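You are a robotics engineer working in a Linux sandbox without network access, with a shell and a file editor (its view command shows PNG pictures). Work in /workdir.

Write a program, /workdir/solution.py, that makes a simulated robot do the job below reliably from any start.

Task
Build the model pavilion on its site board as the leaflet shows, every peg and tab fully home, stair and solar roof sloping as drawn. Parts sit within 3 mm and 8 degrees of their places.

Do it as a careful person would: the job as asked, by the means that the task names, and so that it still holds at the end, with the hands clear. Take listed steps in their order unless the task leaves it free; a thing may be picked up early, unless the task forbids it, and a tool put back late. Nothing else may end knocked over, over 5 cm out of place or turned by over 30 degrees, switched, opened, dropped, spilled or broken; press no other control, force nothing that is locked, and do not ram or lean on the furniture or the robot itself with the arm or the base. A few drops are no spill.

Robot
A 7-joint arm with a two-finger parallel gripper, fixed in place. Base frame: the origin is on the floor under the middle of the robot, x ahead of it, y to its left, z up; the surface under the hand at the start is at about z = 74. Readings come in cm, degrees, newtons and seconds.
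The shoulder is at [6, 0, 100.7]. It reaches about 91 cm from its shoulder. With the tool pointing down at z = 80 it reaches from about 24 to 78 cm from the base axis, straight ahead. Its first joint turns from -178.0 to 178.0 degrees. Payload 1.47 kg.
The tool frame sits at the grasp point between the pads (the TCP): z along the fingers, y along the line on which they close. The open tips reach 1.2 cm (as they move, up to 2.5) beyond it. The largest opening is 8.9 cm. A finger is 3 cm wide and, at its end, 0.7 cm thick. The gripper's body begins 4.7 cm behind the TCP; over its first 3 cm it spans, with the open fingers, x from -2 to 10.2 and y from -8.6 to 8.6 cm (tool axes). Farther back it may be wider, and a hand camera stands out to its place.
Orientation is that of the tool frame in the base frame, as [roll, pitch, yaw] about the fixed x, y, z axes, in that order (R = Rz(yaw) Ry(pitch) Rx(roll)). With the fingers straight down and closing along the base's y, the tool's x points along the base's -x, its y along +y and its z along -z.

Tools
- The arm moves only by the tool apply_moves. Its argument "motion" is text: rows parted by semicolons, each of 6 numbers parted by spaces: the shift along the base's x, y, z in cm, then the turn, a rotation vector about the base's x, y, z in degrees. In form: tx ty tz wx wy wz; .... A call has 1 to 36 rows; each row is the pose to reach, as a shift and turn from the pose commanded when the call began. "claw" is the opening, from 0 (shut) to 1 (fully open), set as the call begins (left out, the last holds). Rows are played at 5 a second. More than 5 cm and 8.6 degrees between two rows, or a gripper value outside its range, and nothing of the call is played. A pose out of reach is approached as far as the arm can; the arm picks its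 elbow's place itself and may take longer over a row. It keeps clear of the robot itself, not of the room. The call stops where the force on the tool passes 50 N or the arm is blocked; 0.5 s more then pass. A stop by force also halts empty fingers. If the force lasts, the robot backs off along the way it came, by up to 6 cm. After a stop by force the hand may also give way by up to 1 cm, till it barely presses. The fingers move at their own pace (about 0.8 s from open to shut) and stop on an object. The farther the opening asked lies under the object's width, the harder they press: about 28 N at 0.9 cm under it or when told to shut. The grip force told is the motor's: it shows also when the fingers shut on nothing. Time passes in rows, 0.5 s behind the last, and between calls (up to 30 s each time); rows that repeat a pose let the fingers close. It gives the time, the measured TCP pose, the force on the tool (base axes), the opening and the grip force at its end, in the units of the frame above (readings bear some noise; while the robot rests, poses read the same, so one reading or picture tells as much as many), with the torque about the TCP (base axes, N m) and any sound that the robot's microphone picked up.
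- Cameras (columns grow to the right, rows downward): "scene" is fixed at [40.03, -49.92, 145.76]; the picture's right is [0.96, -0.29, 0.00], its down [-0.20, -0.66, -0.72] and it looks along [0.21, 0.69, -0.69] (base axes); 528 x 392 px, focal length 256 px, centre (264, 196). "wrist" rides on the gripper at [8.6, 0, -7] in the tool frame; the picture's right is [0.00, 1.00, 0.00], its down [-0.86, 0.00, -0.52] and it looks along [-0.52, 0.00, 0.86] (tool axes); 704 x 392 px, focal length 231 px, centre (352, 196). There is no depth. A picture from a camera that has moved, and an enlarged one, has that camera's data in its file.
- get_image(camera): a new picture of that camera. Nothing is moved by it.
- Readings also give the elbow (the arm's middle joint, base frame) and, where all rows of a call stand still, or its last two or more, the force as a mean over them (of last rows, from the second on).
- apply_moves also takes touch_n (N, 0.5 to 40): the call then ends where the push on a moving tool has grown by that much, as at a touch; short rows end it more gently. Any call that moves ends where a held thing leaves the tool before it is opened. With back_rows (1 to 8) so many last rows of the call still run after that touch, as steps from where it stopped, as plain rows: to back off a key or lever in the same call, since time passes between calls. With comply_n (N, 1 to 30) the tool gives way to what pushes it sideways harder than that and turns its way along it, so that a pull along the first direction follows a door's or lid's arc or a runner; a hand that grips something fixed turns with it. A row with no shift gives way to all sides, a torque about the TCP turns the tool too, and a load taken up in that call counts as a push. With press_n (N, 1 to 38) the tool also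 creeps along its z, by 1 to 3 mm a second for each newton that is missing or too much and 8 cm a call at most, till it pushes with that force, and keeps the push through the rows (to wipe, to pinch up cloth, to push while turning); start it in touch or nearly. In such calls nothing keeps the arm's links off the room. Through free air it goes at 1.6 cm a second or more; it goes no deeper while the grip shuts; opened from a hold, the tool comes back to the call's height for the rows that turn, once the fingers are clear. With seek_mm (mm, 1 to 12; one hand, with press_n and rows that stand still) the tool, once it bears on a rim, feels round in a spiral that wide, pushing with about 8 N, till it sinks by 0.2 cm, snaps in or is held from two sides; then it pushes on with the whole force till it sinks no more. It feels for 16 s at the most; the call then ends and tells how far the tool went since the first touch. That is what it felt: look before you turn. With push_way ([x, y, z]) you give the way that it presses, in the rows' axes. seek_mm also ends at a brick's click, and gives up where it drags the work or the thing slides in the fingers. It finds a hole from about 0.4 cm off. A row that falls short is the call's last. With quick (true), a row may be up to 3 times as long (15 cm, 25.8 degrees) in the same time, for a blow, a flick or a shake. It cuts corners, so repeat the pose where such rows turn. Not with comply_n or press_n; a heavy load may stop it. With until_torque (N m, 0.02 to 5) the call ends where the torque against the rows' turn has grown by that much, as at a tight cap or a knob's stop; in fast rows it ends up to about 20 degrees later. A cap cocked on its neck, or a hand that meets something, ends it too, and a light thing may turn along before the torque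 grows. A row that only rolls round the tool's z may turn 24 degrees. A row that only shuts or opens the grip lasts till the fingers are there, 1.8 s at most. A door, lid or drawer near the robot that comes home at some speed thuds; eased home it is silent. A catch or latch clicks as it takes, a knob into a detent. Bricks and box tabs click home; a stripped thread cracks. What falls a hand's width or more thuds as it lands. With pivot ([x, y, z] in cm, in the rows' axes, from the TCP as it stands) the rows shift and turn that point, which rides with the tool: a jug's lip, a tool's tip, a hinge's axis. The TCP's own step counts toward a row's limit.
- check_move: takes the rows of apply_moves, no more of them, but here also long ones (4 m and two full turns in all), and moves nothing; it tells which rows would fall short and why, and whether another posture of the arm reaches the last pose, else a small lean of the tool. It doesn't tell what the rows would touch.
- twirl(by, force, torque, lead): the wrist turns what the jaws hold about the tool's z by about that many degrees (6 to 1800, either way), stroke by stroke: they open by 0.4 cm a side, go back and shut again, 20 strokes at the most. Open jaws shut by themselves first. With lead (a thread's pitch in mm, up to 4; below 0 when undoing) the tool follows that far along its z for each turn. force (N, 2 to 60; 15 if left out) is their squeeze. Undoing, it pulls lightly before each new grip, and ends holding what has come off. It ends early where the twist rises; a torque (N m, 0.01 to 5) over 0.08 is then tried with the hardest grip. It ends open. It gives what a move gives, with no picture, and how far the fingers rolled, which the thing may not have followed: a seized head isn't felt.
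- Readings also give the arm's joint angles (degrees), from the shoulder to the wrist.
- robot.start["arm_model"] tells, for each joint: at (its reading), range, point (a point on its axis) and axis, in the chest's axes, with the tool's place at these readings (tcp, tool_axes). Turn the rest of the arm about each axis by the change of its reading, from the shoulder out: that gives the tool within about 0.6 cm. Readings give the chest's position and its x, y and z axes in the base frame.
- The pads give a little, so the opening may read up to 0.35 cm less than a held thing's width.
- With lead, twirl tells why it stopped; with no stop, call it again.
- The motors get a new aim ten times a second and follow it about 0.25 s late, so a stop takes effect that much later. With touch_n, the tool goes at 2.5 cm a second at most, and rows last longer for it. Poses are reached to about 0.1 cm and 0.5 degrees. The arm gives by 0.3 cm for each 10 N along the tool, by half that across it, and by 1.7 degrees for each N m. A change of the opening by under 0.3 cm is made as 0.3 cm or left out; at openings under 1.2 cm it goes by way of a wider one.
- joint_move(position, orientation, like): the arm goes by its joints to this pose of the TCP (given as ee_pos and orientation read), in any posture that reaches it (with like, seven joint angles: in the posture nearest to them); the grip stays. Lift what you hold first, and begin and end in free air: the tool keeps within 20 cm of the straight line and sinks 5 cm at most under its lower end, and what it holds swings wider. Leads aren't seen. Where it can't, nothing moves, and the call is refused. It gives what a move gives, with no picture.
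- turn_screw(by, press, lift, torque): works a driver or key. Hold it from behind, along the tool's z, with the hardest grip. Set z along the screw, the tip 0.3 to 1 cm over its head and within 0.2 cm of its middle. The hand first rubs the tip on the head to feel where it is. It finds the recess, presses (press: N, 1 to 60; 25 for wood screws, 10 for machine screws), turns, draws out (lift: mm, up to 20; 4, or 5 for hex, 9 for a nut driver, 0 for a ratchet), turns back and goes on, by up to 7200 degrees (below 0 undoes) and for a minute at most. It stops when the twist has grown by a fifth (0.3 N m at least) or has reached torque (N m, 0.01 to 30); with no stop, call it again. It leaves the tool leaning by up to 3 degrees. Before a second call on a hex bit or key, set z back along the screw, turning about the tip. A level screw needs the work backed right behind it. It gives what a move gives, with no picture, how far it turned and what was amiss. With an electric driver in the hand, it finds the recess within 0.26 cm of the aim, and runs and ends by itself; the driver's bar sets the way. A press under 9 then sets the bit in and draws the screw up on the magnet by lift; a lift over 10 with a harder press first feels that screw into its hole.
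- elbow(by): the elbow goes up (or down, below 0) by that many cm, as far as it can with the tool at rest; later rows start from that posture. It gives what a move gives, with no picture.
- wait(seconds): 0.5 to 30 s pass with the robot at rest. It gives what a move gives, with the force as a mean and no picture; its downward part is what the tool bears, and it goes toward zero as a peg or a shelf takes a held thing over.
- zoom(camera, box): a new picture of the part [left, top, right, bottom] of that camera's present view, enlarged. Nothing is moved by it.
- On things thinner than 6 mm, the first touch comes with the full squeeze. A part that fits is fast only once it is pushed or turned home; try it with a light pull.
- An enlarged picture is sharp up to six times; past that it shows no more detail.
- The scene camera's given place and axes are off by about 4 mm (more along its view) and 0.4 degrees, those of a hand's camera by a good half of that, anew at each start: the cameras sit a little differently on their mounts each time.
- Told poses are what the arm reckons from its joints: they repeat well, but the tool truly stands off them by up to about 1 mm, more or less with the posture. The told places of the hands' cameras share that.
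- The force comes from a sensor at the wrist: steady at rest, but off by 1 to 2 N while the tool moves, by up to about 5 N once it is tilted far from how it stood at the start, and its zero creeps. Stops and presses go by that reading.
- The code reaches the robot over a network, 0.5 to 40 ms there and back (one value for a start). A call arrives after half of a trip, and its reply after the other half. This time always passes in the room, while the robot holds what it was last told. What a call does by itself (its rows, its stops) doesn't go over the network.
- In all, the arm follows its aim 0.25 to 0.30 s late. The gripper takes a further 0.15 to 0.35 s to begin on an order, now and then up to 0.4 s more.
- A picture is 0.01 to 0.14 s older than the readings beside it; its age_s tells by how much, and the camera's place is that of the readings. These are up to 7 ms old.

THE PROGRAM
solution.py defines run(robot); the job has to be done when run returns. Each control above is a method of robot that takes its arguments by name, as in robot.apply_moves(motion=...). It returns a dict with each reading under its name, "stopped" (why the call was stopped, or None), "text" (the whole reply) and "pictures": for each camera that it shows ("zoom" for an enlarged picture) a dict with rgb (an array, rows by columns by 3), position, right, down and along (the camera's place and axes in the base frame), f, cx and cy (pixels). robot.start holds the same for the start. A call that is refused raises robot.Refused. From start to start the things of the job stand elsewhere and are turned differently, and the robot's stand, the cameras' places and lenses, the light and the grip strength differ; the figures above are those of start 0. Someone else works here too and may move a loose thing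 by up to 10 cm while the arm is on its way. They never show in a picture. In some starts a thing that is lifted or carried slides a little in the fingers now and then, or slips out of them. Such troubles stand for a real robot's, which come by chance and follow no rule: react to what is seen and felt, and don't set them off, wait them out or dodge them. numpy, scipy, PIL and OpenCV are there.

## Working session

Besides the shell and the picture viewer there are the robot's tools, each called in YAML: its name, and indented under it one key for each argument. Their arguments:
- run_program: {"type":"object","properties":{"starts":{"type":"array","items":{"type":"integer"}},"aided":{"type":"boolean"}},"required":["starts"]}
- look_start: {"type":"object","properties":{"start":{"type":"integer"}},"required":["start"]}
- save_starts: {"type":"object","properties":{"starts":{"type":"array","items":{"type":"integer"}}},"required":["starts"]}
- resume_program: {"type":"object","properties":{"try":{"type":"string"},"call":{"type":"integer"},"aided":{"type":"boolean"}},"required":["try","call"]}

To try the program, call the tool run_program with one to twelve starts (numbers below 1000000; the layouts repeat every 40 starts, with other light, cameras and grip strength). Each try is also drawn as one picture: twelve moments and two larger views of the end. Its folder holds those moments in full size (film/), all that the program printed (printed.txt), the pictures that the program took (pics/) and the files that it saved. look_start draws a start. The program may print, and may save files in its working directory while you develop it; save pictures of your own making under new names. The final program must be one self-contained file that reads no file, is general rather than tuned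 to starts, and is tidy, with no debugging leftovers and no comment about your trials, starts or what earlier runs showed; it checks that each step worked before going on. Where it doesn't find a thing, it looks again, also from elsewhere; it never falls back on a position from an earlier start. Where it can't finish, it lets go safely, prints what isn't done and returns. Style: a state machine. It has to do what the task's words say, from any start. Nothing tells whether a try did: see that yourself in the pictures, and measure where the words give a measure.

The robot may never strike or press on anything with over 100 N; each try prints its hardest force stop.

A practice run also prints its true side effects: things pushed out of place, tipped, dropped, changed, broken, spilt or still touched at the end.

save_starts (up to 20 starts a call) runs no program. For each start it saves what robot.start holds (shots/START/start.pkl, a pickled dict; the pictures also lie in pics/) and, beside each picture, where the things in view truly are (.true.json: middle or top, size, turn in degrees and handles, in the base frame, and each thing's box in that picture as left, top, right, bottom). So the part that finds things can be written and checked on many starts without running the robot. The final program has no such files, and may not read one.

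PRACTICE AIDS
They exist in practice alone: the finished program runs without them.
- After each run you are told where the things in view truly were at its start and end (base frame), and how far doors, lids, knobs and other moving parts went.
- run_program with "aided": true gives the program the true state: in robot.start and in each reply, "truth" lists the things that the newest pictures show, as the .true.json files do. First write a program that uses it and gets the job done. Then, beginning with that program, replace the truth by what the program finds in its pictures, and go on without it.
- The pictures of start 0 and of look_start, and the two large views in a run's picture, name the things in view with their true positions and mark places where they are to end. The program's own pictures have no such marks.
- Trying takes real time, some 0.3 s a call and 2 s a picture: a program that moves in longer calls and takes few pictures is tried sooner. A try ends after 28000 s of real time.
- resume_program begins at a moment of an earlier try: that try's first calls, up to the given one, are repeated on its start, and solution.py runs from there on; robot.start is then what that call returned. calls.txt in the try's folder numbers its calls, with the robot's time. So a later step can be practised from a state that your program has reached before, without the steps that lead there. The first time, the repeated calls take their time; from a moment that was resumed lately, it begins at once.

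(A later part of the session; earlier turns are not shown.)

```bash
cd /workdir && cat src/f_plan.py
```

```text
# ---------------------------------------------------------------- keeping clear
CORNERS = np.array(list(itertools.product((0, 1), repeat=3)))


class Room:
    """The things to keep clear of."""

    def __init__(self, ground, things):
        self.ground = ground
        self.points = np.vstack([apply(t.T, t.kind.shape.cloud) for t in things])
        solids = [(t.T, s) for t in things for s in t.kind.shape.solids if len(s.planes) < 30 and s.hull.volume > 8]
        self.planes = np.reshape([np.resize(s.planes, (30, 4)) @ inv(T) for T, s in solids], (-1, 30, 4))
        self.bounds = np.reshape([(apply(T, s.points).min(0), apply(T, s.points).max(0)) for T, s in solids], (-1, 2, 3))

    def nearness(self, points, limit):
        """The least distance of the points from the table and from the large solids, up to the limit."""
        near = (self.bounds[:, 0] < points.max(0) + limit).all(1) & (self.bounds[:, 1] > points.min(0) - limit).all(1)
        planes = self.planes[near]
        distances = (planes[..., :3] @ points.T + planes[..., 3:]).max(1)
        return min(distances.min(initial=limit), points[:, 2].min() - self.ground)

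    def gap(self, T, blocks, limit=2.0):
        """The least distance of boxes in the frame T from all things, up to the limit."""
        gap = self.nearness(apply(T, blocks[:, CORNERS, np.arange(3)].reshape(-1, 3)), limit)
        if gap < 0:
            return gap
        local = apply(inv(T), self.points)
        local = local[((local > blocks[:, 0].min(0) - limit) & (local < blocks[:, 1].max(0) + limit)).all(1)]
        outside = np.maximum(np.maximum(blocks[:, None, 0] - local, local - blocks[:, None, 1]), 0)
        return min(gap, np.sqrt((outside ** 2).sum(2).min(initial=limit ** 2)))

    def screens(self, eye, point):
        """Whether a large solid stands between the eye and the point."""
        return self.nearness(np.linspace(eye, point, 32), 0.1) < 0

    def arm_gap(self, chain, q):
        """The same for the wrist and the forearm, taken as a string of balls."""
        T, joints, _ = chain.forward(q)
        balls = np.vstack([apply(T, [(0, 0, -20), (0, 0, -27)]), np.linspace(joints[5], joints[3], 6)])
        return self.nearness(balls, 12.0) - 7.0


def route(room, chain, start, goal, hand, load=None, lowest=6.5):
    """Poses from start to goal: up, round the robot over all that is in the way, and down. None if there is no way.

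    load: the pose in the tool's frame and the boxes of what the hand carries.
    """
    q0, q1 = chain.solve(start, limited=False), chain.solve(goal)
    if q0 is None or q1 is None:
        return None
    a, b = (np.array([np.linalg.norm((T[:3, 3] - chain.shoulder)[:2]), chain.bearing(T[:3, 3]), T[2, 3]]) for T in (start, goal))
    length = np.hypot(b[0] - a[0], np.radians(b[1] - a[1]) * max(a[0], b[0]))
    shares = np.linspace(0, 1, int(max(length / 2, np.abs(q1 - q0)[4:].max() / 6, 1)) + 2)
    postures = [q0 + s * (q1 - q0) for s in shares]
    turns = [start[:3, :3]] + [chain.forward(q)[0][:3, :3] for q in postures[1:-1]] + [goal[:3, :3]]
    bodies = [(np.eye(4), hand, 1.3)] + ([] if load is None else [(*load, 1.8)])

    def clear(T, far):
        low = min(apply(T @ H, blocks[:, CORNERS, np.arange(3)].reshape(-1, 3))[:, 2].min() for H, blocks, _ in bodies)
        return (low > room.ground + lowest or not far) and all(room.gap(T @ H, blocks) > gap for H, blocks, gap in bodies)

    for pull in (0, 6, 14, 24):
        path = []
        for s, R in zip(shares, turns):
            r, bearing, z = a + s * (b - a)
            r = max(r - pull * min(1, 3 * s, 3 * (1 - s)), min(r, 30))
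            T = pose(np.r_[chain.shoulder[:2] + r * turn(Z, bearing)[:2, 0], z], R)
            while T[2, 3] < room.ground + 45 and not clear(T, min(s, 1 - s) * length > 4):
                T = shifted(T, Z)
            path.append(T)
        heights = maximum_filter1d([T[2, 3] for T in path], 3)
        heights = np.minimum(np.maximum.accumulate(heights), np.maximum.accumulate(heights[::-1])[::-1])
        path = [shifted(T, Z * (z - T[2, 3])) for T, z in zip(path, heights)]
        solved = [chain.solve(T, q, limited=False) for T, q in zip(path[::2], postures[::2])]
        if heights.max() < max(a[2], b[2], room.ground + 28) + 1 and all(
                q is not None and room.arm_gap(chain, q) > 0.5 for q in solved):
            return path
    return None


# ---------------------------------------------------------------- grasps
HOVER = 6.5     # how far over a grasp the hand stops to look
STEEPEST = 77   # the tool's largest lean
AWKWARD = 13    # the cost of a transfer from which on other ways are weighed against it


@dataclass(eq=False)
class Grasp:
    G: np.ndarray       # the tool's pose in the part's frame
    width: float
    cost: float


@dataclass(eq=False)
class Hold:
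    """A grasp on a part at some pose: which of the part's like poses it is for, and how wide the fingers may open."""
    grasp: Grasp
    T: np.ndarray
    play: float
    cost: float

    @property
    def tool(self):
        return self.T @ self.grasp.G


def withdrawn(tool, by):
    """The tool's pose drawn up by that much, along the pads where these slant."""
    return shifted(tool, by * unit(Z - tool[2, 1] * tool[:3, 1]))


def alike(tool, other):
    """Whether the fingers stand nearly the same in two poses of the tool."""
    d = inv(tool) @ other
    return min(abs(d[1, 1]), d[2, 2]) > 0.98 and np.linalg.norm(d[:3, 3]) < 0.8


def lean_cost(rise):
    """The cost of a tool whose direction has that upward part."""
    lean = np.degrees(np.arccos(np.clip(-rise, -1, 1)))
    return np.where(lean > STEEPEST, np.inf, (lean / 30) ** 2 + np.maximum(lean - 60, 0) / 4)


def like_poses(kind, T):
    """The poses that are the same as T; a round part that lies is rolled so that its y is level."""
    if not kind.turns and abs(T[2, 2]) < 0.99:
        y = unit([-T[1, 2], T[0, 2], 0])
        T = pose(T[:3, 3], np.c_[np.cross(y, T[:3, 2]), y, T[:3, 2]])
    return T @ kind.symmetries


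@lru_cache(None)
def grasps_of(kind):
    """Ways to take the kind between the pads, rated by the patch that they touch."""
    found = []
    for axis, corners, bias in kind.grips:
        low, high = corners.min(0), corners.max(0)
        width, centre = (high - low)[axis], (low + high) / 2
        grid = [[centre[i]] if i == axis else np.linspace(low[i], high[i], int((high - low)[i] / 0.1) + 1) for i in range(3)]
        face = np.array(list(itertools.product(*grid)))
        for side, angle in itertools.product((1, -1), range(0, 360, 15)):
            y = side * np.eye(3)[axis]
            z = turn(y, angle) @ (X if axis == 2 else -Z)
            R = np.c_[np.cross(y, z), y, z]
            local = (face - centre) @ R
            for aside, depth in itertools.product((0, -0.5, 0.5, -1, 1, -1.5, 1.5, -2.5, 2.5), (0.35, 0.5, 0.75, 1.0, 1.4, 1.9, 2.5)):
                under = local[np.abs(local[:, 0] - aside) < 1.45]
                if len(under) < 4:
                    continue
                tip = under[:, 2].min() + depth
                patch = under[under[:, 2] < tip + 0.01]
                if len(patch) < 4 or depth > np.ptp(patch[:, 2]) + 0.6:
                    continue
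                lever = np.linalg.norm((centre + R @ patch.mean(0))[:2])
                size = np.sqrt(patch.var(0).sum())
                cost = (bias + 0.3 / min(size, 1.0) + 0.4 / min(np.ptp(patch[:, 2]) + 0.1, 1.9) + 0.3 * lever
                        + 0.35 * abs(aside - patch[:, 0].mean()))
                found.append(Grasp(pose(centre + R @ (aside, 0, tip - tip_of(width)), R), width, cost))
    return found


class Planner:
    """Chooses grasps that suit both where a part is and where it is to go.

    lens: the camera's place on the tool; barred: the tool's poses in which a try to take a part has failed.
    """

    def __init__(self, chain, lens, room, barred):
        self.chain, self.lens, self.room, self.barred = chain, lens, room, barred
        self.postures = {}
        self.rated = {}     # for grasps at poses: the least cost that they may have, and the hold if it is known

    def posture_cost(self, tool):
        """How awkward the pose is for the arm, at the work and over it."""
        key = (tool[:3].round(1) * [1, 1, 1, 0.1]).round(1).tobytes()
        if key not in self.postures:
            outward = unit((tool[:3, 3] - self.chain.shoulder) * [1, 1, 0])
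            q, cost = None, 0.0
            for by in (-1.5 * outward, 1.5 * outward + 11 * Z):
                q = self.chain.solve(shifted(tool, by), q)
                if q is None or self.room.arm_gap(self.chain, q) < 1:
                    cost = np.inf
                    break
                cost += (0.25 * (q[6] / 120) ** 2 + max(abs(q[6]) - 150, 0) / 8 + max(45 - q[3], q[3] - 165, 0) / 20
                         + max(25 - q[5], 0) / 10 + max(abs(q[4]) - 60, 0) / 40)
            self.postures[key] = cost
        return self.postures[key]

    def hold(self, kind, T, grasp, budget=np.inf):
        """The best way to have the hand in that grasp on the part at T, or None."""
        least, best = self.rated.get((grasp, T.tobytes()), (0, None))
        if best or budget <= least:
            return best if budget > least else None
        likes = like_poses(kind, T)
        tools = likes @ grasp.G
        costs = lean_cost(tools[:, 2, 2]) + (tools[:, 2, 1] / 0.3) ** 2
        for like, tool, cost in sorted(zip(likes, tools, costs), key=lambda way: way[2]):
            if cost >= budget or self.room.gap(tool, hand_blocks(grasp.width)[:2], 0.2) < 0.1:
                continue
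            cost += 4 * sum(alike(tool, T) for T in self.barred)
            foot = Thing(kind, like).middle
            foot[2] = apply(like, kind.shape.points)[:, 2].min() + 1.5
            cost += self.posture_cost(tool) + 1.5 * self.room.screens(apply(tool, self.lens) + 1.5 * Z, foot)
            for play in (1.3, 0.9, 0.6) if cost < budget else ():
                blocks = hand_blocks(grasp.width - 0.1, min(grasp.width + play, WIDEST))
                tips, gap = self.room.gap(tool, blocks[:2]), self.room.gap(tool, blocks[2:], 1.2)
                for up in (0.7, 2, 3.5, 5, 7) if min(tips, gap) > 0.1 else ():
                    gap = min(gap, self.room.gap(withdrawn(tool, up), blocks, 1.2))
                total = cost + 1.3 - play + 1.5 * max(0.4 - tips, 0) + 2.5 * max(0.7 - gap, 0)
                if tips > 0.1 and gap > 0.15 and total < budget:
                    best, budget = Hold(grasp, like, play, total), total
                if gap > 0.7:
                    break
        self.rated[grasp, T.tobytes()] = budget, best
        return best

    def transfer(self, kind, source, target, budget=np.inf):
        """The best pair of holds with one grasp on the part at both poses, or None."""
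        grasps = grasps_of(kind)
        ways = np.array([g.G[:3, 2] for g in grasps])
        least = np.array([g.cost for g in grasps])
        for T in (source, target):
            least += lean_cost((like_poses(kind, T)[:, 2, :3] @ ways.T).min(0))
        best, itself = None, Room(-np.inf, [Thing(kind, np.eye(4))])
        for i in np.argsort(least):
            if least[i] >= budget:
                break
            if itself.gap(grasps[i].G, hand_blocks(grasps[i].width + 0.4, grasps[i].width + 1.3), 0.2) < 0.09:
                continue
            take = self.hold(kind, source, grasps[i], budget - grasps[i].cost)
            put = take and self.hold(kind, target, grasps[i], budget - grasps[i].cost - take.cost)
            if put:
                best, budget = (take, put), grasps[i].cost + take.cost + put.cost - 0.05
        return best

    def rests(self, kind, spot):
        """The poses in which the part may be left at the spot, each after how risky it is."""
        for R, tipping in kind.rests:
            period = 360 if abs(R[2, 2]) < 0.999 else 360 / kind.turns if kind.turns else 1
            for yaw in np.arange(0, period, 45) + self.chain.bearing(spot):
                yield 10 / tipping, kind.resting(turn(Z, yaw) @ R, *spot, self.room.ground)

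    def cheapest(self, kind, source, goals):
        """The cost and the holds of the best transfer to one of the goals, which come with costs of their own."""
        best, goals = None, sorted(goals, key=lambda g: g[0])
        for allowance in (5, 10, np.inf) if goals else ():
            budget = goals[0][0] + allowance
            for cost, goal in goals:
                holds = self.transfer(kind, source, goal, budget - cost)
                if holds:
                    best, budget = holds, cost + holds[0].grasp.cost + holds[0].cost + holds[1].cost
            if best:
                return budget, best
        return np.inf, None

    def detour(self, kind, source, seat, spot):
        """The first transfer of a way to the seat on which the part may be set down at the spot and taken anew."""
        goals, rests, tipped = [(0.0, seat)], list(self.rests(kind, spot)), []
        if not self.transfer(kind, source, source):
            return None
        for _ in range(3):
            onward = [(risk + self.cheapest(kind, T, goals)[0], T) for risk, T in rests]
            rests = [rest for rest, (cost, _) in zip(rests, onward) if cost == np.inf]
            goals = [goal for goal in onward if goal[0] < np.inf]
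            holds = self.cheapest(kind, source, goals + [(-2.0, seat)])[1]
            if holds:
                return holds
            goals = list({T[2, :3].round(2).tobytes(): (cost, T) for cost, T in sorted(goals, key=lambda g: -g[0])}.values())
            tipped += [(cost, kind.tipped(T, turn(Z, a)[0])) for cost, T in goals for a in yaw_of(T) + np.arange(0, 360, 45)]
        tipped = [(cost + 3 * up, shifted(T, up * Z)) for cost, T in tipped for up in (0, 1, 2, 4)]
        return self.cheapest(kind, source, tipped)[1]   # let go on a slant, it falls into its rest

    def haul(self, part, table):
        """Two poses between which the shut finger tips, pressed on the part's top, draw it into the open; or None."""
        corners = apply(part.T, part.kind.shape.points)
        low, high = corners[:, 2].min(), corners[:, 2].max()
        sides = ConvexHull(corners[:, :2]).equations
        near = self.room.points[np.abs(self.room.points[:, 2] - low - 4) < 3.6]
        plumb = np.linspace(np.r_[part.middle[:2], high], np.r_[part.middle[:2], low], 40)
        top = plumb[np.argmax(part.kind.shape.depth(apply(inv(part.T), plumb)) > 0)]

        def space(shift):
            return ((near - shift)[:, :2] @ sides[:, :2].T + sides[:, 2]).max(1).min(initial=3)

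        shifts = [length * turn(Z, a)[0] for a in range(0, 360, 15) for length in (2, 4, 6)]
        shifts = [s for s in shifts if table.inside(top + s) > 4 and space(s) > space(0) + 0.5
                  and all(space(share * s) > min(space(0), 0.3) - 0.1 for share in (0.25, 0.5, 0.75))]
        for shift in sorted(shifts, key=lambda s: 0.1 * np.linalg.norm(s) - space(s)):
            for lean in (0, 25, 45):
                turns = [turn(Z, twist) @ turn(Y, -lean) @ DOWN for twist in range(0, 360, 30)]
                tools = [pose(top + 1.5 * np.sin(np.radians(lean)) * Z - tip_of(0) * R[:, 2], R) for R in turns]
                tools = [T for T in tools if all(self.room.gap(shifted(T, by), hand_blocks(0)) > 0.3
                                                 for by in (0, shift / 2, shift, 2 * Z, 5 * Z, shift + 3 * Z))]
                tool = min(tools, key=self.posture_cost, default=None)
                if tool is not None and self.posture_cost(tool) < np.inf:
                    return tool, shifted(tool, shift)
        return None
```

```bash
cd /workdir && cat src/h_build.py
```

```text
# ---------------------------------------------------------------- the builder
ENTRY = 0.8     # how far the peg's end stands over its hole while the two are measured
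IN_HAND = np.array([0.25, 0.06, 0.25, 1.0, 4.0, 1.0])   # spread for a part in the fingers, in the tool's frame
HOPS = sorted(((0.15 * i, 0.15 * j) for i in range(-4, 5) for j in range(-2, 3)), key=lambda h: np.hypot(h[0], 1.7 * h[1]))
OVERLOOKS = ((0, 52), (38, 52), (50, 34), (0, 32), (-50, 34), (-38, 52))    # bearing from the board's, and radius
SIDES = ((0, 25), (-70, -6), (70, -6), (-120, -6), (120, -6), (0, -8), (0, 40))  # twist and lean of views of one place


class Hand:
    """The arm with its camera and the part that it holds. H is that part's pose in the tool's frame."""

    def __init__(self, robot, scene):
        self.robot, self.scene, self.arm = robot, scene, Arm(robot)
        self.chain = self.arm.chain
        self.camera = inv(self.arm.T) @ camera_of(robot.start['pictures']['wrist'])
        self.mount = np.eye(4)
        self.kind = self.H = None

    @property
    def load(self):
        return Thing(self.kind, self.arm.T @ self.H)

    def hold(self, kind, H):
        self.kind, self.H, self.arm.held = kind, H, self.arm.opening

    def let_go(self, opening):
        self.kind, self.H, self.arm.held = None, None, 0.0
        self.arm.grip(opening)

    def travel(self, goal, opening=None):
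        """Takes the hand, and what it holds, to the goal by a clear way; tells whether it got there."""
        arm, held = self.arm, self.H is not None
        if arm.q[5] < 0 or self.chain.solve(arm.T, limited=False) is None:
            self.soar(self.vantage(self.chain.bearing(arm.T[:3, 3]), 50))
        arm.raise_elbow()
        blocks = hand_blocks(*sorted(round(w, 1) for w in (arm.opening, arm.opening if opening is None else opening)))
        path = route(self.scene.room(), self.chain, arm.T, goal, blocks, (self.H, self.kind.shape.blocks) if held else None)
        if path is None:
            return False
        step = 3.0 if held else 4.0
        rows = between(arm.T, path[0], 2.0) + [path[0]] * bool(path[0][2, 3] > arm.T[2, 3] + 0.5)
        for T, following in zip(path[1:], path[2:] + [None]):
            if following is None or len(between(rows[-1], following, step)) > 1:
                rows += between(rows[-1], T, step)
        if arm.follow(rows, opening) or not arm.at(path[-1]):
            return False
        return not arm.line(goal, 0.5 if held else 2.0, rest=1, **(dict(touch_n=5) if held else {}))

    def visit(self, T, opening=0.0):
        """The same for a place to look from, which has to be well clear of all things."""
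        return self.scene.room().gap(T, hand_blocks(0, round(opening, 1)), 3) > 2.5 and self.travel(T, opening)

    def picture(self, raw):
        return Picture(raw, self.arm.T, self.arm.opening, self.mount)

    def look(self, *things):
        """The camera's picture, and an enlarged one of these things."""
        whole = self.picture(self.robot.get_image(camera='wrist')['pictures']['wrist'])
        size = np.array(whole.size)
        uv = np.clip(whole.project(np.vstack([apply(t.T, t.kind.shape.points) for t in things])), 0, size)
        share = np.clip(((np.ptp(uv, axis=0) + 2.0 * whole.scale(things[0].middle)) / size).max(), 0.25, 0.6)
        corner = np.clip((uv.min(0) + uv.max(0) - share * size) / 2, 0, size * (1 - share))
        frame = np.r_[corner, corner + share * size].astype(int).tolist()
        return [whole, self.picture(self.robot.zoom(camera='wrist', box=frame)['pictures']['zoom'])]

    def scan(self):
        """The camera's whole view at twice the detail."""
        whole = self.robot.get_image(camera='wrist')['pictures']['wrist']
        h, w = whole['rgb'].shape[:2]
        quarters = [self.robot.zoom(camera='wrist', box=[x, y, x + w // 2, y + h // 2])['pictures']['zoom']
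                    for y in (0, h // 2) for x in (0, w // 2)]
        return self.picture(mosaic(whole, quarters))

    def facing(self, point, distance, R, high=0.25):
        """The tool's pose with that rotation that shows the point in the picture, high over the finger tips."""
        return pose(point - R @ apply(self.camera, distance * unit((0, -high, 1))), R)

    def attitude(self, point, twist=0.0, lean=28.0):
        """A rotation of the tool for looking at the point; these defaults look straight down."""
        return turn(Z, self.chain.bearing(point) + 180 + twist) @ turn(Y, lean) @ DOWN

    def look_round(self, point, distance, sides, count):
        """Views of the point from so many of the sides."""
        views = (self.scan() for side in sides if self.visit(self.facing(point, distance, self.attitude(point, *side))))
        return list(itertools.islice(views, count))

    def look_across(self, part, tool, opening):
        """Close pictures of the part from another side than the one that the camera has in that pose of the tool."""
        upright = swung(tool[:3, 2], -Z) @ tool[:3, :3]
        twist = yaw_of(upright @ self.attitude(part.middle, 0, 0).T)
        for aside in np.copysign(70, twist) * np.array([-1, 1, 0]):
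            if self.visit(self.facing(part.middle, 19, self.attitude(part.middle, twist + aside, -10)), opening):
                return self.look(part)
        return []

    def vantage(self, bearing, radius):
        """The tool's pose that looks straight down on that place from high over it."""
        point = np.r_[self.chain.shoulder[:2] + radius * turn(Z, bearing)[:2, 0], TABLE_Z]
        return self.facing(point, 47, self.attitude(point), 0.0)

    def soar(self, T):
        """Goes up, then by the joints to a vantage; tells whether it got there."""
        arm, q, opening = self.arm, self.chain.solve(T), 0 if self.H is None else None
        if arm.T[2, 3] < TABLE_Z + 30:
            arm.line(shifted(arm.T, Z * (TABLE_Z + 36 - arm.T[2, 3])), opening=opening)
        if arm.q[5] < 0:    # a wrist that has folded over can rise only with the tool leaning outward
            arm.line(pose(T[:3, 3], swung(arm.T[:3, 2], T[:3, 2]) @ arm.T[:3, :3]))
        return q is not None and arm.swing(T, q) and not arm.line(T, rest=1, opening=opening)

    def overlook(self, bearing, places):
        """Views of the table from high over these places."""
        vantages = [self.vantage(bearing + aside, radius) for aside, radius in places]
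        return [self.scan() for T in vantages if self.soar(T) or self.scene.board and self.visit(T)]

    def measure_load(self, pictures):
        """Measures where the part is in the fingers; tells whether it is known. It may have slid or swung far."""
        frame = self.arm.T @ pose((0, 0, tip_of(self.arm.opening) - 0.8))
        seen = fit(self.load, pictures, self.scene.things(), IN_HAND, frame)
        if seen.support < 0.7:
            far = fit(self.load, pictures, self.scene.things(), 3 * IN_HAND, frame)
            seen = far if far.support > seen.support + 0.12 else seen
        if seen.support > 0.55:
            self.H = inv(self.arm.T) @ seen.T
        return seen.support > 0.55 or seen.edges < 60


class Builder:
    """The state machine. Each state is a method that does one thing and returns the next state."""

    def __init__(self, robot):
        self.scene = Scene()
        self.hand = Hand(robot, self.scene)
        self.arm, self.chain = self.hand.arm, self.hand.chain
        self.views = []
        self.step = 0
        self.part = self.take = self.put = None
        self.seating = True     # whether the part goes to its seat or to a rest on the table
        self.trouble = None     # where to begin a search
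        self.barred = []
        self.tries = Counter()
        self.stuck = Counter()  # how often there was no way to take a part of each kind
        self.failure = None

    def run(self):
        state = self.survey
        while state is not None:
            state = self.do(state)

    def do(self, state):
        try:
            return state()
        except Slipped:
            return self.let_down if self.arm.opening > 0.3 else self.recover
        except self.hand.robot.Refused as refusal:
            if self.spent('refused', 3):
                return None if state == self.finish else self.give_up(f'the robot refuses: {refusal}')
            return self.choose if self.hand.H is None else self.set_aside

    def spent(self, what, limit):
        """Counts a try at something in this step; tells whether there were too many."""
        self.tries[what, self.step] += 1
        return self.tries[what, self.step] > limit

    def give_up(self, why):
        self.failure = why
        return self.finish

    # ------------------------------------------------------------ states: getting to know the table
    def survey(self):
        scene, hand = self.scene, self.hand
        first, views = self.chain.bearing(self.arm.T[:3, 3]), []
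        for aside in np.sign(first) * np.array([0, -40, 40, -80, 80]):
            views += hand.overlook(first, [(aside, 52)])
            scene.table = Table(TABLE_Z, views, self.chain.shoulder[:2] - 120)
            board, merit = scene.finder(views).find(BOARD)
            if merit > 1.1:
                break
        else:
            return self.give_up('the site board was not found')
        scene.board = board
        self.views = hand.overlook(self.chain.bearing(board.middle), OVERLOOKS)
        scene.board = fit(board, self.views, [], np.array([0.5, 0.5, 1.0, 0.2, 0.2, 2.0]))
        scene.table = Table(scene.board.T[2, 3] - BOARD_TOP, self.views, self.chain.shoulder[:2] - 120)
        scene.leaflet = find_leaflet(self.views, scene.table, self.chain.shoulder)
        return self.calibrate

    def calibrate(self):
        scene, hand = self.scene, self.hand
        self.views += hand.look_round(scene.board.middle, 25, ((-110, -5), (-50, -12), (0, 25), (50, -12), (110, -5)), 5)
        hand.mount, scene.board.T = calibrated(scene.board, self.views)
        scene.table.z = scene.board.T[2, 3] - BOARD_TOP
        for picture in self.views:
            picture.remount(hand.mount)
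        return self.take_stock

    def take_stock(self):
        self.scene.leaflet = find_leaflet(self.views, self.scene.table, self.chain.shoulder)
        self.scene.find_racks(self.views)
        self.scene.find_parts(self.views)
        self.views = []
        return self.search if self.scene.lacking() else self.choose

    def search(self):
        """Looks round the place of a trouble, then farther afield, till all parts are known."""
        scene, hand = self.scene, self.hand
        bearing = self.chain.bearing(scene.board.middle)
        rounds = [lambda: hand.look_round(self.trouble, 26, SIDES, 3)] * (self.trouble is not None)
        rounds += [lambda: hand.overlook(bearing, OVERLOOKS)]
        rounds += [lambda p=p: hand.look_round(p, 32, SIDES, 2) for p in scene.table.places(self.chain.shoulder)]
        for look in rounds:
            if scene.update(look()):
                break
        else:
            scene.phantoms.clear()
        self.trouble = None
        return self.choose

    # ------------------------------------------------------------ states: planning
    def choose(self):
        scene = self.scene
        self.step = scene.tally()
        if self.step is None:
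            return self.inspect
        kind = LEAFLET_STEPS[self.step][0]
        if self.spent('choose', 16):
            return self.give_up(f'the {kind.name} would not go home')
        strays = [t for t in scene.loose if scene.on_board(t)]
        parts = [t for t in strays if t.kind is not kind] or strays or [t for t in scene.loose if t.kind is kind]
        if not parts:
            return self.give_up(f'the {kind.name} was not found') if self.spent('search', 2) else self.search
        for self.part, holds in self.plans(sorted(parts, key=lambda t: abs(t.T[2, 2]) < 0.99)):
            if holds:
                self.take, self.put = holds
                self.seating = scene.is_home(Thing(self.part.kind, self.put.T), self.step)
                return self.approach
        self.part, self.trouble = parts[0], parts[0].middle
        self.stuck[self.part.kind] += 1
        if self.stuck[self.part.kind] > 9:
            return self.give_up(f'there is no way to take the {self.part.kind.name}')
        return self.search if self.stuck[self.part.kind] == 1 else self.drag

    def plans(self, parts):
        """What to move next so that one of the parts gets home or off the board, best first: a part and its holds or None."""
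        scene, seat, first = self.scene, self.scene.seat(self.step), parts[0]
        if first.kind is LEAFLET_STEPS[self.step][0]:
            for part in parts:
                yield part, self.planner(part).transfer(part.kind, part.T, seat, AWKWARD)
            for part in parts:
                yield part, self.planner(part).detour(part.kind, part.T, seat, scene.free_spot(self.chain.shoulder, part))
        else:
            for part in parts:
                yield part, self.clearing(part)
        others = scene.loose + scene.removable() * (self.stuck[first.kind] > 1)
        distances = {t: np.linalg.norm(t.middle - first.middle) for t in others if t is not first}
        near = sorted((t for t in distances if distances[t] < 12), key=distances.get)
        for other in sorted(near, key=lambda t: not self.planner(first, t).transfer(first.kind, first.T, first.T)):
            yield other, self.clearing(other)

    def planner(self, *but):
        return Planner(self.chain, self.hand.camera[:3, 3], self.scene.room(*but), self.barred)

    def clearing(self, part):
        """The holds that take a part out of the way."""
        planner = self.planner(part)
        rests = planner.rests(part.kind, self.scene.free_spot(self.chain.shoulder, part))
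        return planner.cheapest(part.kind, part.T, rests)[1]

    # ------------------------------------------------------------ states: taking a part
    def approach(self):
        scene, hand, part, take = self.scene, self.hand, self.part, self.take
        opening, pictures = take.grasp.width + take.play, []
        if tilt_of(aligned(part.kind, part.T, np.eye(4))) > 10 or angle_between(take.tool[:3, 2], -Z) > 20:
            pictures += hand.look_across(part, take.tool, opening)
        if not hand.travel(withdrawn(take.tool, HOVER), opening):
            return self.back_off
        pictures += hand.look(part)
        seen, merit = scene.finder(pictures, part).confirm(scene.verify(part, pictures) or part)
        near = [t for t in scene.loose if t is not part and np.linalg.norm(t.middle - part.middle) < 16]
        if merit < LIKELY and seen.support < 0.8 or scene.doubles(seen, part):
            scene.reject(part)
        moved = any(scene.verify(t, pictures[::2]) is None for t in near) and not self.spent('neighbours', 2)
        if moved or part not in scene.parts:
            self.trouble = part.middle
            return self.search
        shift, turned = apart(part.kind, seen.T, part.T)
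        part.T, take.T = seen.T, aligned(part.kind, seen.T, take.T)
        return self.choose if shift > 0.5 or turned > 8 or scene.is_home(part, self.step) else self.pick

    def pick(self):
        arm, take = self.arm, self.take
        arm.line(withdrawn(take.tool, HOVER - 1.5), 1.0)
        touched = arm.line(take.tool, 0.5, touch_n=4) or arm.line(take.tool)
        if touched and arm.T[2, 3] > take.tool[2, 3] + 0.3:
            return self.back_off
        arm.grip(0)
        if arm.opening < 0.2:
            self.scene.reject(self.part)
            self.trouble = self.part.middle
        if not -0.45 < arm.opening - take.grasp.width < 0.3:
            arm.grip(take.grasp.width + take.play)
            return self.back_off
        error = offset(inv(arm.T) @ take.tool, np.eye(4))
        self.scene.forget(self.part)
        self.hand.hold(self.part.kind, nudged(np.eye(4), error * [1, 0, 1, 0, 1, 0]) @ inv(take.grasp.G))
        return self.release if arm.rise(2.0, 0.4) else self.carry

    def back_off(self):
        """After a failed try to take a part: up again, and rather not that way once more."""
        self.barred.append(self.take.tool)
        self.arm.line(withdrawn(self.arm.aim, HOVER), 1.0, rest=1)
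        return self.choose if self.trouble is None else self.search

    def drag(self):
        """Draws a part that can't be taken where it lies into the open, if that can be done."""
        arm, way = self.arm, self.planner(self.part).haul(self.part, self.scene.table)
        if way and self.hand.travel(shifted(way[0], 4 * Z), 0):
            if arm.line(shifted(way[0], -0.8 * Z), 0.25, touch_n=3):
                end = shifted(arm.T, way[1][:3, 3] - way[0][:3, 3])
                arm.follow([arm.T] * 5 + between(arm.T, end, 0.3) + [end], press_n=6, push_way=[0, 0, -1])
            arm.rise(5)
        (self.scene.forget if self.part.support > 0.7 else self.scene.reject)(self.part)
        return self.search

    def let_down(self):
        """Lowers a part that hangs anyhow in the fingers till it touches something."""
        self.arm.held = 0.0
        self.arm.line(shifted(self.arm.aim, (self.scene.table.z - self.arm.aim[2, 3]) * Z), 0.5, touch_n=3)
        return self.recover

    def recover(self):
        """The part has left the hand: up and away from it, and look where it lies."""
        self.trouble = np.r_[self.hand.load.middle[:2], self.scene.table.z + 3]
        self.hand.let_go(self.arm.opening + 0.8)
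        self.arm.rise(5)
        return self.search

    # ------------------------------------------------------------ states: placing a part
    def tool_for(self, up):
        """The tool's pose that has the held part that far over its goal."""
        kind, H = self.hand.kind, self.hand.H
        return shifted(aligned(kind, self.put.T, self.put.tool @ H), up * Z) @ inv(H)

    @property
    def short(self):
        """How far the held part stands over its goal."""
        return self.hand.load.middle[2] - Thing(self.hand.kind, self.tool_for(0) @ self.hand.H).middle[2]

    def carry(self):
        if self.hand.travel(self.tool_for(PEG + ENTRY)):
            return self.align
        self.arm.rise(4)
        return self.set_aside if self.spent('carry', 1) else self.carry

    def align(self):
        scene, hand, arm = self.scene, self.hand, self.arm
        for _ in range(3):
            pictures = hand.look(hand.load, Thing(hand.kind, self.tool_for(0) @ hand.H))
            known = hand.measure_load(pictures)
            if self.seating:
                seat = scene.seat_in(pictures, self.step, hand.load)
                if seat is None or not known:
                    self.trouble = self.put.T[:3, 3]
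                    return self.set_aside
                self.put.T = aligned(hand.kind, seat, self.put.T)
            d = offset(self.tool_for(PEG + ENTRY), arm.T)
            if np.linalg.norm(d[:2]) < 0.25 and np.linalg.norm(d[3:]) < 0.025:
                break
            arm.line(self.tool_for(PEG + ENTRY), 0.3, rest=1, touch_n=5)
        return self.insert if self.seating else self.lay_down

    def insert(self):
        """Feels for the hole: down till it touches, and if that is the rim, up, a little aside and down again."""
        arm = self.arm
        across = unit(arm.T[:3, 1] * [1, 1, 0])
        hops = [x * np.cross(Z, across) + y * across for x, y in HOPS[:(5, 13, 25)[self.tries['insert', self.step] % 3]]]
        felt, over = [], PEG + 0.25
        while hops:
            hop = hops.pop(0)
            arm.line(shifted(self.tool_for(over), hop), 0.3)
            arm.line(shifted(self.tool_for(-0.9), hop), 0.1, touch_n=9)
            felt.append((self.short, hop))
            (lowest, best), rim = min(felt, key=lambda f: f[0]), max(short for short, _ in felt)
            if self.short < max(0.12, rim - 0.36):
                return self.release
            if rim > PEG + 0.5:     # that is no rim
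                break
            if lowest < rim - 0.36 and best is not hop:
                hops.insert(0, best)
                felt = [f for f in felt if f[1] is not best]
            over = max(over, rim + 0.35)
            arm.line(shifted(arm.aim, (over - self.short) * Z), 0.3)
        self.tries['insert', self.step] += 1
        arm.line(self.tool_for(max(PEG, self.short) + ENTRY), 0.3, rest=1)
        if self.tries['insert', self.step] % 3:
            return self.align
        self.trouble = self.put.T[:3, 3]
        return self.set_aside

    def set_aside(self):
        """Finds a rest on the table for the part as it is held."""
        hand, planner = self.hand, self.planner()
        grasp = Grasp(inv(hand.H), self.take.grasp.width, 0.0)
        rests = planner.rests(hand.kind, self.scene.free_spot(self.chain.shoulder, hand.load))
        holds = [(risk, planner.hold(hand.kind, T, grasp)) for risk, T in rests]
        holds = [(risk + hold.cost, hold) for risk, hold in holds if hold]
        self.seating = False
        if not holds or self.spent('set aside', 6):
            return self.let_down
        self.put = min(holds, key=lambda h: h[0])[1]
        return self.carry

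    def lay_down(self):
        self.arm.line(self.tool_for(0.6), 0.3, rest=1)
        self.arm.line(self.tool_for(-0.5), 0.1, touch_n=3)
        return self.release

    def release(self):
        self.part = self.hand.load
        self.hand.let_go(self.put.grasp.width + self.put.play)
        self.arm.line(withdrawn(self.arm.aim, 5), 1.0, rest=1)
        return self.check

    def check(self):
        """Looks whether the part stands where it was left; choose then counts it as built if that is its seat."""
        scene, part = self.scene, self.part
        pictures = self.hand.look(part)
        if self.seating and scene.track(pictures, part) and apart(part.kind, part.T, scene.seat(self.step))[0] < 1:
            part.T = scene.seat(self.step)
        part = scene.finder(pictures).likeliest(fit(part, pictures, scene.things(), STILL), 3.0)
        scene.loose.append(part)
        if part.support > CLEAR and (scene.is_home(part, self.step) or not self.seating) and self.trouble is None:
            return self.choose
        self.trouble = part.middle if self.trouble is None else self.trouble
        return self.search

    # ------------------------------------------------------------ states: the end
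    def inspect(self):
        """Looks the whole model over once more."""
        scene = self.scene
        scene.update(self.hand.look_round(apply(scene.board.T, (2, -2, 8)), 26, SIDES, 3))
        if scene.tally() is None or self.spent('inspect', 2):
            return self.finish
        self.trouble = scene.board.middle
        return self.search

    def finish(self):
        self.arm.rise(max(TABLE_Z + 30 - self.arm.T[2, 3], 0), ROW_SHIFT)
        left = [kind.name for step, (kind, _, _) in enumerate(LEAFLET_STEPS) if step not in self.scene.built]
        if left:
            print(f'Not done, as {self.failure or "the last look shows"}: {", ".join(left)}')
        return None


def run(robot):
    Builder(robot).run()
```

```bash
cd /workdir && cat src/g_scene.py; cat exp/dbg.py
```

```text
# ---------------------------------------------------------------- what is known of the table
TABLE_Z = 74.0
FLAT = np.array([0.25, 0.25, 0.15, 0.4, 0.4, 1.0])      # spread for the board, the racks and the slabs
BUILT = np.array([0.1, 0.1, 0.1, 0.4, 0.4, 0.7])        # and for a part that is home
SEARCH_ORDER = (FLOOR, ROOF, END_WALL, SCREEN, WALL, DOME, STAIRS, ROUND_TREE, POINTED_TREE, SOLAR, CORE, LANTERN, COLUMN)


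def calibrated(board, pictures):
    """The camera's pose on its mount that makes these pictures agree on the board, and the board's pose."""
    fits = [(p, fit(board, [p], [], FLAT * 2)) for p in pictures]
    seen = [(p.told, inv(p.T) @ fitted.T) for p, fitted in fits if fitted.support > 0.45 and fitted.edges > 300]

    def errors(x):
        mount, T = nudged(np.eye(4), x[:6]), nudged(board.T, x[6:])
        rows = [x[:6] / np.repeat([0.25, 0.005], 3), T[2, :2] / 0.001]
        for told, local in seen:
            rows.append(offset(told @ mount @ local, T) / np.repeat([0.002 * np.linalg.norm(local[:3, 3]), 0.003], 3))
        return np.concatenate(rows)

    x = least_squares(errors, np.zeros(12), loss='soft_l1').x
    return nudged(np.eye(4), x[:6]), nudged(board.T, x[6:])


def loaded(kind, places):
    """A rack or the board with parts at these places on it, as one kind."""
    solids = [(s.colour, s.points) for s in kind.shape.solids]
    solids += [(s.colour, apply(T, s.points)) for part, T in places for s in part.shape.solids]
    return Kind(kind.name, Shape(solids, kind.shape.marks, 0.4), kind.colour)


class Scene:
    """The table and the things on it. built holds the parts that are home, by their step in the leaflet."""

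    def __init__(self):
        self.table = self.board = self.leaflet = None
        self.racks, self.loose, self.built, self.phantoms = [], [], {}, []

    @property
    def parts(self):
        return self.loose + list(self.built.values())

    def things(self, *but):
        return [t for t in [self.board, self.leaflet] + self.racks + self.parts if t is not None and t not in but]

    def room(self, *but):
        return Room(self.table.z, self.things(*but))

    def finder(self, pictures, *but):
        return Finder(pictures, self.table, self.things(*but), self.phantoms)

    def forget(self, thing):
        self.racks, self.loose = ([t for t in group if t is not thing] for group in (self.racks, self.loose))
        self.built = {step: t for step, t in self.built.items() if t is not thing}

    def reject(self, thing):
        self.forget(thing)
        self.phantoms.append(thing)

    def doubles(self, thing, *but):
        """Whether one of its kind is known in the same place."""
        return any(t.kind is thing.kind and np.linalg.norm(t.middle - thing.middle) < 0.5 for t in self.things(*but))

    def lacking(self):
        """The kinds of which some part isn't known."""
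        return set(Counter(kind for kind, _, _ in LEAFLET_STEPS) - Counter(t.kind for t in self.parts))

    # ------------------------------------------------------------ the model
    def host(self, step):
        """The thing that the step's part sits on."""
        return next((t for t in self.built.values() if t.kind is LEAFLET_STEPS[step][1]), self.board)

    def seat(self, step):
        return self.board.T @ LEAFLET_STEPS[step][2]

    def is_home(self, thing, step):
        seat, points = self.seat(step), thing.kind.shape.points
        shift, turned = apart(thing.kind, thing.T, seat)
        proud = (apply(aligned(thing.kind, thing.T, seat), points) - apply(seat, points))[:, 2].max()
        return thing.kind is LEAFLET_STEPS[step][0] and shift < 0.4 and turned < 6 and proud < 0.28

    def tally(self):
        """Counts the loose parts that are home as built; returns the first step that is still to do, or None."""
        for step in range(len(LEAFLET_STEPS)):
            for thing in self.loose:
                if step not in self.built and self.is_home(thing, step):
                    self.forget(thing)
                    self.built[step] = Thing(thing.kind, self.seat(step))
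        return next((step for step in range(len(LEAFLET_STEPS)) if step not in self.built), None)

    def exposed(self):
        """The steps whose parts no slab has locked in, or may lie on unknown."""
        if self.lacking() & set(SLABS):
            return ()
        return range(max([s for s, t in self.built.items() if t.kind in SLABS], default=0), len(LEAFLET_STEPS))

    def removable(self):
        """The built parts that could be drawn out again as they stand."""
        hosts = [self.host(step) for step in self.built]
        return [t for step, t in self.built.items() if step in self.exposed() and t not in hosts]

    def move_board(self, T):
        self.board.T = T
        for step, thing in self.built.items():
            thing.T = self.seat(step)

    def on_board(self, thing):
        low, high = BOARD.shape.blocks[1, :, :2]
        local = apply(inv(self.board.T), thing.middle)[:2]
        return (local > low).all() and (local < high).all()

    def free_spot(self, shoulder, part):
        """A place on the bare table with room for the hand all round, within easy reach and near the part."""
        others = self.things(part)
        grid = np.array([shoulder[:2] + r * turn(Z, a)[:2, 0] for r in range(30, 68, 3) for a in range(-120, 121, 4)])
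        points = np.insert(grid, 2, 0, axis=1)
        room = np.array([self.table.inside(p) + 3 for p in grid])
        for thing in others:
            outline = cv2.convexHull(apply(thing.T, thing.kind.shape.points)[:, :2].astype(np.float32))
            room = np.minimum(room, [-cv2.pointPolygonTest(outline, (x, y), True) for x, y in grid.tolist()])
        reach = np.linalg.norm(grid - shoulder[:2], axis=1)
        away = np.linalg.norm((points - part.middle)[:, :2], axis=1)
        return grid[np.argmax(np.minimum(room, 15) - 0.12 * np.abs(reach - 48) - 0.03 * away)]

    # ------------------------------------------------------------ taking in pictures
    def find_racks(self, pictures):
        for kind, places in RACKED.items():
            places = [(part, level(x, y, 0)) for part, x, y in places if part in self.lacking()]
            if all(rack.kind is not kind for rack in self.racks):
                rack, merit = self.finder(pictures).find(loaded(kind, places))
                if merit > LIKELY:
                    self.racks.append(Thing(kind, rack.T))
                    for part, T in places:
                        self.loose += [Thing(part, rack.T @ T)] * (part in self.lacking())

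    def find_parts(self, pictures, kinds=SEARCH_ORDER):
        """Looks for those parts of these kinds that aren't known: at the seat that is next, then anywhere."""
        step = self.tally()
        due = None if step is None else Thing(LEAFLET_STEPS[step][0], self.seat(step))
        if due and due.kind in kinds and due.kind in self.lacking():
            there = self.verify(due, pictures)
            self.loose += [there] if there and there.support > 0.75 else []
        for kind in kinds:
            while kind in self.lacking():
                finder = self.finder(pictures)
                if kind in SLABS and due and kind is due.kind:      # it may lie on the pegs that are to carry it
                    finder.flats.append(Thing(kind, shifted(due.T, (PEG - SLAB) * Z)))
                thing, merit = finder.find(kind)
                if merit <= LIKELY:
                    break
                self.loose.append(thing)

    @staticmethod
    def in_view(thing, picture, others):
        """Whether the picture shows most of the thing, or a good piece of a flat one."""
        outline = thing.kind.shape.outline(apply(inv(thing.T), picture.eye))
        share = len(Trace(thing, picture, others, 0).points) / len(outline)
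        return share > (0.15 if thing.kind in FLAT_KINDS else 0.55)

    def verify(self, thing, pictures, *held):
        """The thing measured anew, None if it is gone, or a copy without edges if the pictures don't show its place."""
        others = self.things(thing) + list(held)
        pictures = [p for p in pictures if p.scale(thing.middle) > 7]
        if not any(self.in_view(thing, p, others) for p in pictures):
            return Thing(thing.kind, thing.T)
        pictures = [p for p in pictures if p.shows(apply(thing.T, thing.kind.shape.cloud)).any()]
        finder, spread = Finder(pictures, self.table, others), FLAT if thing.kind in FLAT_KINDS else STILL
        near = fit(thing, pictures, others, spread)
        if near.support < 0.75:
            far = fit(thing, pictures, others, 3.5 * spread)
            if far.support > near.support + 0.1 and (far.support > 0.8 or finder.merit(far) > LIKELY):
                return far
        return near if near.support > CLEAR or finder.merit(near) > LIKELY else None

    def track(self, pictures, *held):
        """Measures the board anew where the pictures show it; False if it isn't where it was."""
        self.move_board(level(*self.board.T[:2, 3], self.table.z + BOARD_TOP, yaw_of(self.board.T)))
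        board = self.verify(self.board, pictures, *held)
        if board is not None:
            self.move_board(board.T)
        return board is not None

    def seat_in(self, pictures, step, *held):
        """The step's seat as these pictures show it, or None if the board or its host isn't where it was."""
        host = self.host(step)
        if not self.track(pictures, *held):
            return None
        seen = host if host is self.board else fit(host, pictures, self.things() + list(held), BUILT)
        if seen.edges > 250 and seen.support < 0.5:
            return None
        agrees = seen.edges > 150 and seen.support > 0.7 and apart(host.kind, seen.T, host.T)[0] < 0.25
        return (seen.T @ inv(host.T) if agrees else np.eye(4)) @ self.seat(step)

    def review_built(self, pictures):
        """Takes the built parts that the pictures show out of place for loose; forgets and returns those that seem gone."""
        gone = []
        for step in sorted(self.built, reverse=True):
            thing = self.built[step]
            seen = self.verify(thing, pictures) if step in self.exposed() else Thing(thing.kind, thing.T)
            if seen and seen.edges:
                seen = self.finder(pictures, thing).likeliest(seen, 4.0)
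            if seen and not self.is_home(seen, step):
                self.forget(thing)
                self.loose.append(seen)
            elif not seen and thing.kind not in SLABS:
                self.forget(thing)
                gone.append(thing)
        return gone

    def review(self, pictures):
        """Measures anew the racks and loose parts that the pictures show; forgets and returns those that seem gone."""
        gone = []
        for thing in self.racks + self.loose:
            seen = self.verify(thing, pictures)
            if seen is None or self.doubles(seen, thing):
                self.forget(thing)
                gone.append(thing)
            elif thing.support < seen.support or apart(thing.kind, thing.T, seen.T)[0] > 0.4:
                thing.T, thing.support = seen.T, seen.support
        return gone

    def find_board(self, pictures):
        """Follows the board, with what is built on it, also to a new place; tells whether it is known."""
        if self.track(pictures):
            return True
        places = [(t.kind, inv(self.board.T) @ t.T) for t in self.built.values()]
        board, merit = self.finder(pictures, self.board, *self.built.values()).find(loaded(BOARD, places))
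        if merit > LIKELY:
            self.move_board(board.T)
        return merit > LIKELY and self.track(pictures)

    def update(self, pictures):
        """Brings all that is known in line with the pictures; tells whether everything is accounted for."""
        self.find_parts(pictures, SLABS)
        tracked = self.find_board(pictures)
        gone = self.review(pictures) + (self.review_built(pictures) if tracked else [])
        self.find_racks(pictures)
        self.find_parts(pictures)
        for thing in gone:      # it may only be hidden by a part that has been found since
            seen = thing.kind in self.lacking() and self.verify(thing, pictures)
            if seen and not self.doubles(seen):
                self.loose.append(seen)
        return tracked and not self.lacking()


# ======== development wrapper (not part of the final program)
import pickle,time,traceback,sys,base64
np.set_printoptions(suppress=True,precision=2,linewidth=200)
KN={k:n for n,k in list(globals().items()) if isinstance(k,Kind) and n.isupper()}
LOG=open('log.txt','w'); T0=time.time()
def log(*a): print(*a,file=LOG,flush=True)
class Spy:
    def __init__(s,r): s._r=r; s.start=r.start; s.Refused=r.Refused; s.n=0; s.t=0; s.drop=None
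    def __getattr__(s,name):
        def call(**k):
            if name=='apply_moves' and s.drop and k['motion'].count(';')>3:
                rows=k['motion'].split(';'); n=max(1,int(len(rows)*s.drop.pop(0))); s.drop=None
                r=s._r.apply_moves(motion=';'.join(rows[:n])); s._r.apply_moves(motion='0 0 0 0 0 0',claw=min(1,(r['width']+1)/8.88))
                r=s._r.apply_moves(motion='0 0 0 0 0 0',claw=0); s.n+=3; r['stopped']='made drop'; log('  !! made drop',r['ee_pos']); return r
            try: r=getattr(s._r,name)(**k); s.n+=1
            except s.Refused as e: log('  !! refused',name,str(e)[:150]); raise
            if r.get('stopped') and 'as much as was asked' not in r['stopped']: log('  !! stop',f'#{s.n}',r['stopped'][:70],r['ee_pos'])
            if 'out of reach' in r.get('text',''): log('  !! short',f'#{s.n}',r['text'].split('arm can:')[-1][:90].strip(),r['joint angles'])
            if 'ee_pos' in r:
                s.t=r['t']
                m=k.get('motion',''); kk={a:b for a,b in k.items() if a not in('motion','like','position','orientation')}
                log(f"   #{s.n} {name} n={m.count(';')+1} last=[{' '.join('%.2f'%float(v) for v in m.split(';')[-1].split())}] {kk} -> p={r['ee_pos']} o={r['orientation']} F={r['contact_force']} w={r['width']} g={r['grip_force']} el={r['elbow'][2]} q={[round(a) for a in r['joint angles']]}", ('STOP '+str(r['stopped'])) if r['stopped'] else '', *[l for l in r['text'].split('\n') if 'sound' in l.lower() or 'heard' in l.lower() or 'short' in l.lower()])
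            return r
        return call
SPY=None; SHEET=[]
def crop(p,t,things,size=260):
    c=p.project(t.middle); h=(t.kind.shape.radius*1.15+0.5)*p.scale(t.middle); k=size/2/h
    M=np.array([[k,0,size/2-k*c[0]+0.5*k-0.5],[0,k,size/2-k*c[1]+0.5*k-0.5]])
    im=cv2.warpAffine(np.clip(p.rgb,0,255).astype(np.uint8)[...,::-1].copy(),M,(size,size),flags=cv2.INTER_LINEAR)
    for u,v in (Trace(t,p,things,0.1).uv-c)*k+size/2:
        if 0<=u<size and 0<=v<size: im[int(v),int(u)]=(255,0,255)
    return im
_fit=fit
def fit(thing,pictures,others,spread,frame=None):
    r=_fit(thing,pictures,others,spread,frame)
    who=sys._getframe(1).f_code.co_name
    if who=='<listcomp>': who=sys._getframe(2).f_code.co_name
    if who not in('refined','likeliest','calibrated','verify','review','review_built'):
        d=offset(r.T,thing.T)
        if frame is not None: d=np.r_[frame[:3,:3].T@(apply(r.T@inv(thing.T),frame[:3,3])-frame[:3,3]),frame[:3,:3].T@d[3:]]
        log(f"  fit[{who}] #{SPY.n} {thing.kind.name}: d={d[:3]} r={np.degrees(d[3:])} sup={r.support:.2f} n={r.edges:.0f} at {r.T[:3,3]} tilt {tilt_of(r.T):.1f}")
        im=crop(pictures[0 if thing.kind.shape.radius>7 else -1],r,[o for o in others if o is not thing])
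        cv2.putText(im,f'{SPY.n} {who} {r.support:.2f}',(2,12),0,0.42,(0,255,255),1); SHEET.append(im)
        FITS.append((SPY.n,who,KN.get(thing.kind),thing.T,r.T,spread,frame,[(KN[o.kind],o.T) for o in others if o is not thing],[(p.T,p.tool,p.opening,p.f,p.centre) for p in pictures]))
    return r
FITS=[]
_find=Finder.find
def find(s,kind,*a,**k):
    t0=time.time(); t,m=_find(s,kind,*a,**k)
    log(f"  find {kind.name}: {m:.2f}",*(() if t is None else (t.middle,f'yaw {yaw_of(t.T):.0f} tilt {tilt_of(t.T):.0f} sup {t.support:.2f}')),f'{time.time()-t0:.1f}s'); return t,m
Finder.find=find
_lik=Finder.likeliest
def likeliest(s,t,m):
    r=_lik(s,t,m)
    if r is not t: log(f"  !! flipped[{sys._getframe(1).f_code.co_name}] #{SPY.n} {t.kind.name} tilt {tilt_of(t.T):.0f}>{tilt_of(r.T):.0f} lead {evidence(r,t,s.pictures,s.known)-evidence(t,r,s.pictures,s.known):.1f}")
    return r
Finder.likeliest=likeliest
_ver=Scene.verify
def verify(s,t,pictures,*a):
    r=_ver(s,t,pictures,*a); who=sys._getframe(1).f_code.co_name
    if r is None: log(f"  !! gone[{who}] #{SPY.n} {t.kind.name} {t.middle}")
    elif r.edges and (r.support<0.75 or apart(t.kind,t.T,r.T)[0]>0.25): log(f"  verify[{who}] #{SPY.n} {t.kind.name} sup {r.support:.2f} off",np.array(apart(t.kind,t.T,r.T)))
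    return r
Scene.verify=verify
class Pk(pickle.Pickler):
    def persistent_id(s,o):
        if isinstance(o,Kind): return KN[o]
        if isinstance(o,type) and o.__name__ in('Thing','Scene','Table','Hold','Grasp','Chain'): return o.__name__
class Un(pickle.Unpickler):
    def persistent_load(s,n): return globals()[n]
import io
def dump(b):
    d={k:v for k,v in vars(b).items() if k not in('hand','arm','views','barred')}
    d['hand_']={k:v for k,v in vars(b.hand).items() if k not in('robot','arm')}; d['held_']=b.arm.held
    f=io.BytesIO(); Pk(f).dump(d); return f.getvalue()
DROPS={}; DROPP=0; SEED=0; SCEN=None; CAP=(4500,1300)
def run(robot):
    global SPY
    SPY=Spy(robot); snaps={}; events=[]
    if RESUME:
        n,name,blob=RESUME; b=Builder.__new__(Builder); vars(b).update(Un(io.BytesIO(base64.b64decode(blob))).load()); SPY.n=n
        b.hand=Hand.__new__(Hand); vars(b.hand).update(b.hand_); b.hand.robot=SPY; b.barred=[]; b.tries=Counter(); b.stuck=Counter()
        b.views=[]; b.arm=b.hand.arm=Arm.__new__(Arm); b.arm.robot=SPY; b.arm.chain=b.chain; b.arm.held=b.held_
        b.arm.reading=robot.start if 'ee_pos' in robot.start else SPY.wait(seconds=0.5); b.arm.aim=b.arm.T; state=getattr(b,name)
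    else:
        b=Builder(SPY); state=b.survey
    rng=np.random.default_rng([SEED,int(abs(robot.start.get('ee_pos',[0])[0])*100),int(robot.start['pictures']['wrist']['rgb'].sum()) if 'wrist' in robot.start.get('pictures',{}) else 0])
    drops={k:[rng.uniform(0.1,1.1)] for k in range(20) if rng.random()<DROPP}
    script=SCEN and SCEN(b); top,T1=-1,time.time()
    drops.update({k:list(v) for k,v in DROPS.items()})
    try:
        while state is not None:
            if SCEN and state==b.choose:
                state=next(script,None)
                if state is None: break
            was=state.__name__
            if (b.step or 0)>top: top,T1=b.step,time.time()
            if time.time()-T0>CAP[0] or time.time()-T1>CAP[1]: print('CAPPED at step',b.step); break
            if was=='approach' and b.step>=STOP: break
            log(f"[{was}] step {b.step} call {SPY.n} t={SPY.t:.0f} real={time.time()-T0:.0f}")
            snaps[len(snaps)]=(SPY.n,was,b.step,dump(b))
            if was in('recover','back_off','set_aside','search','lay_down','drag'): events.append(f'{b.step}:{was[:4]}')
            SPY.drop=drops.get(b.step) if was=='carry' and b.seating else None
            n0=SPY.n; state=b.do(state)
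            if was=='insert' and b.hand.H is not None:
                P=b.hand.load.T; d=offset(P,aligned(b.part.kind,b.scene.seat(b.step),P)); log('  == seated',b.part.kind.name,d[:3],np.degrees(d[3:]),'in tool',b.arm.T[:3,:3].T@d[:3],'calls',SPY.n-n0,'->',state and state.__name__)
                if SPY.n-n0>8: events.append(f'{b.step}:hops{(SPY.n-n0)//3}')
            if was=='calibrate': log('  mount',b.hand.mount[:3,3],np.degrees(rotvec(b.hand.mount[:3,:3])),'board',b.scene.board.T[:3,3],yaw_of(b.scene.board.T))
            if was=='choose' and state==b.approach:
                log('  grasp',b.part.kind.name,'G',b.take.grasp.G[:3,3],'z',b.take.grasp.G[:3,2],'w %.1f'%b.take.grasp.width,'costs %.2f %.2f %.2f'%(b.take.grasp.cost,b.take.cost,b.put.cost),'play',b.take.play,b.put.play,'lean %.0f>%.0f'%tuple(angle_between(h.tool[:3,2],-Z) for h in (b.take,b.put)),'seat' if b.seating else f'rest {b.put.T[:3,3]} {-b.put.T[2,:3]}')
    except Exception:
        log(traceback.format_exc()); print(traceback.format_exc()[-600:])
    print('built',len(b.scene.built),'real %.0f s'%(time.time()-T0),*events)
    pickle.dump(dict(snaps=snaps,fits=FITS),open('dbg.pkl','wb'))
    for i in range(0,len(SHEET),35):
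        S=SHEET[i:i+35]; S+=[S[0]*0]*(-len(S)%7)
        cv2.imwrite(f'sheet{i//35}.jpg',np.vstack([np.hstack(S[j:j+7]) for j in range(0,len(S),7)]))
```

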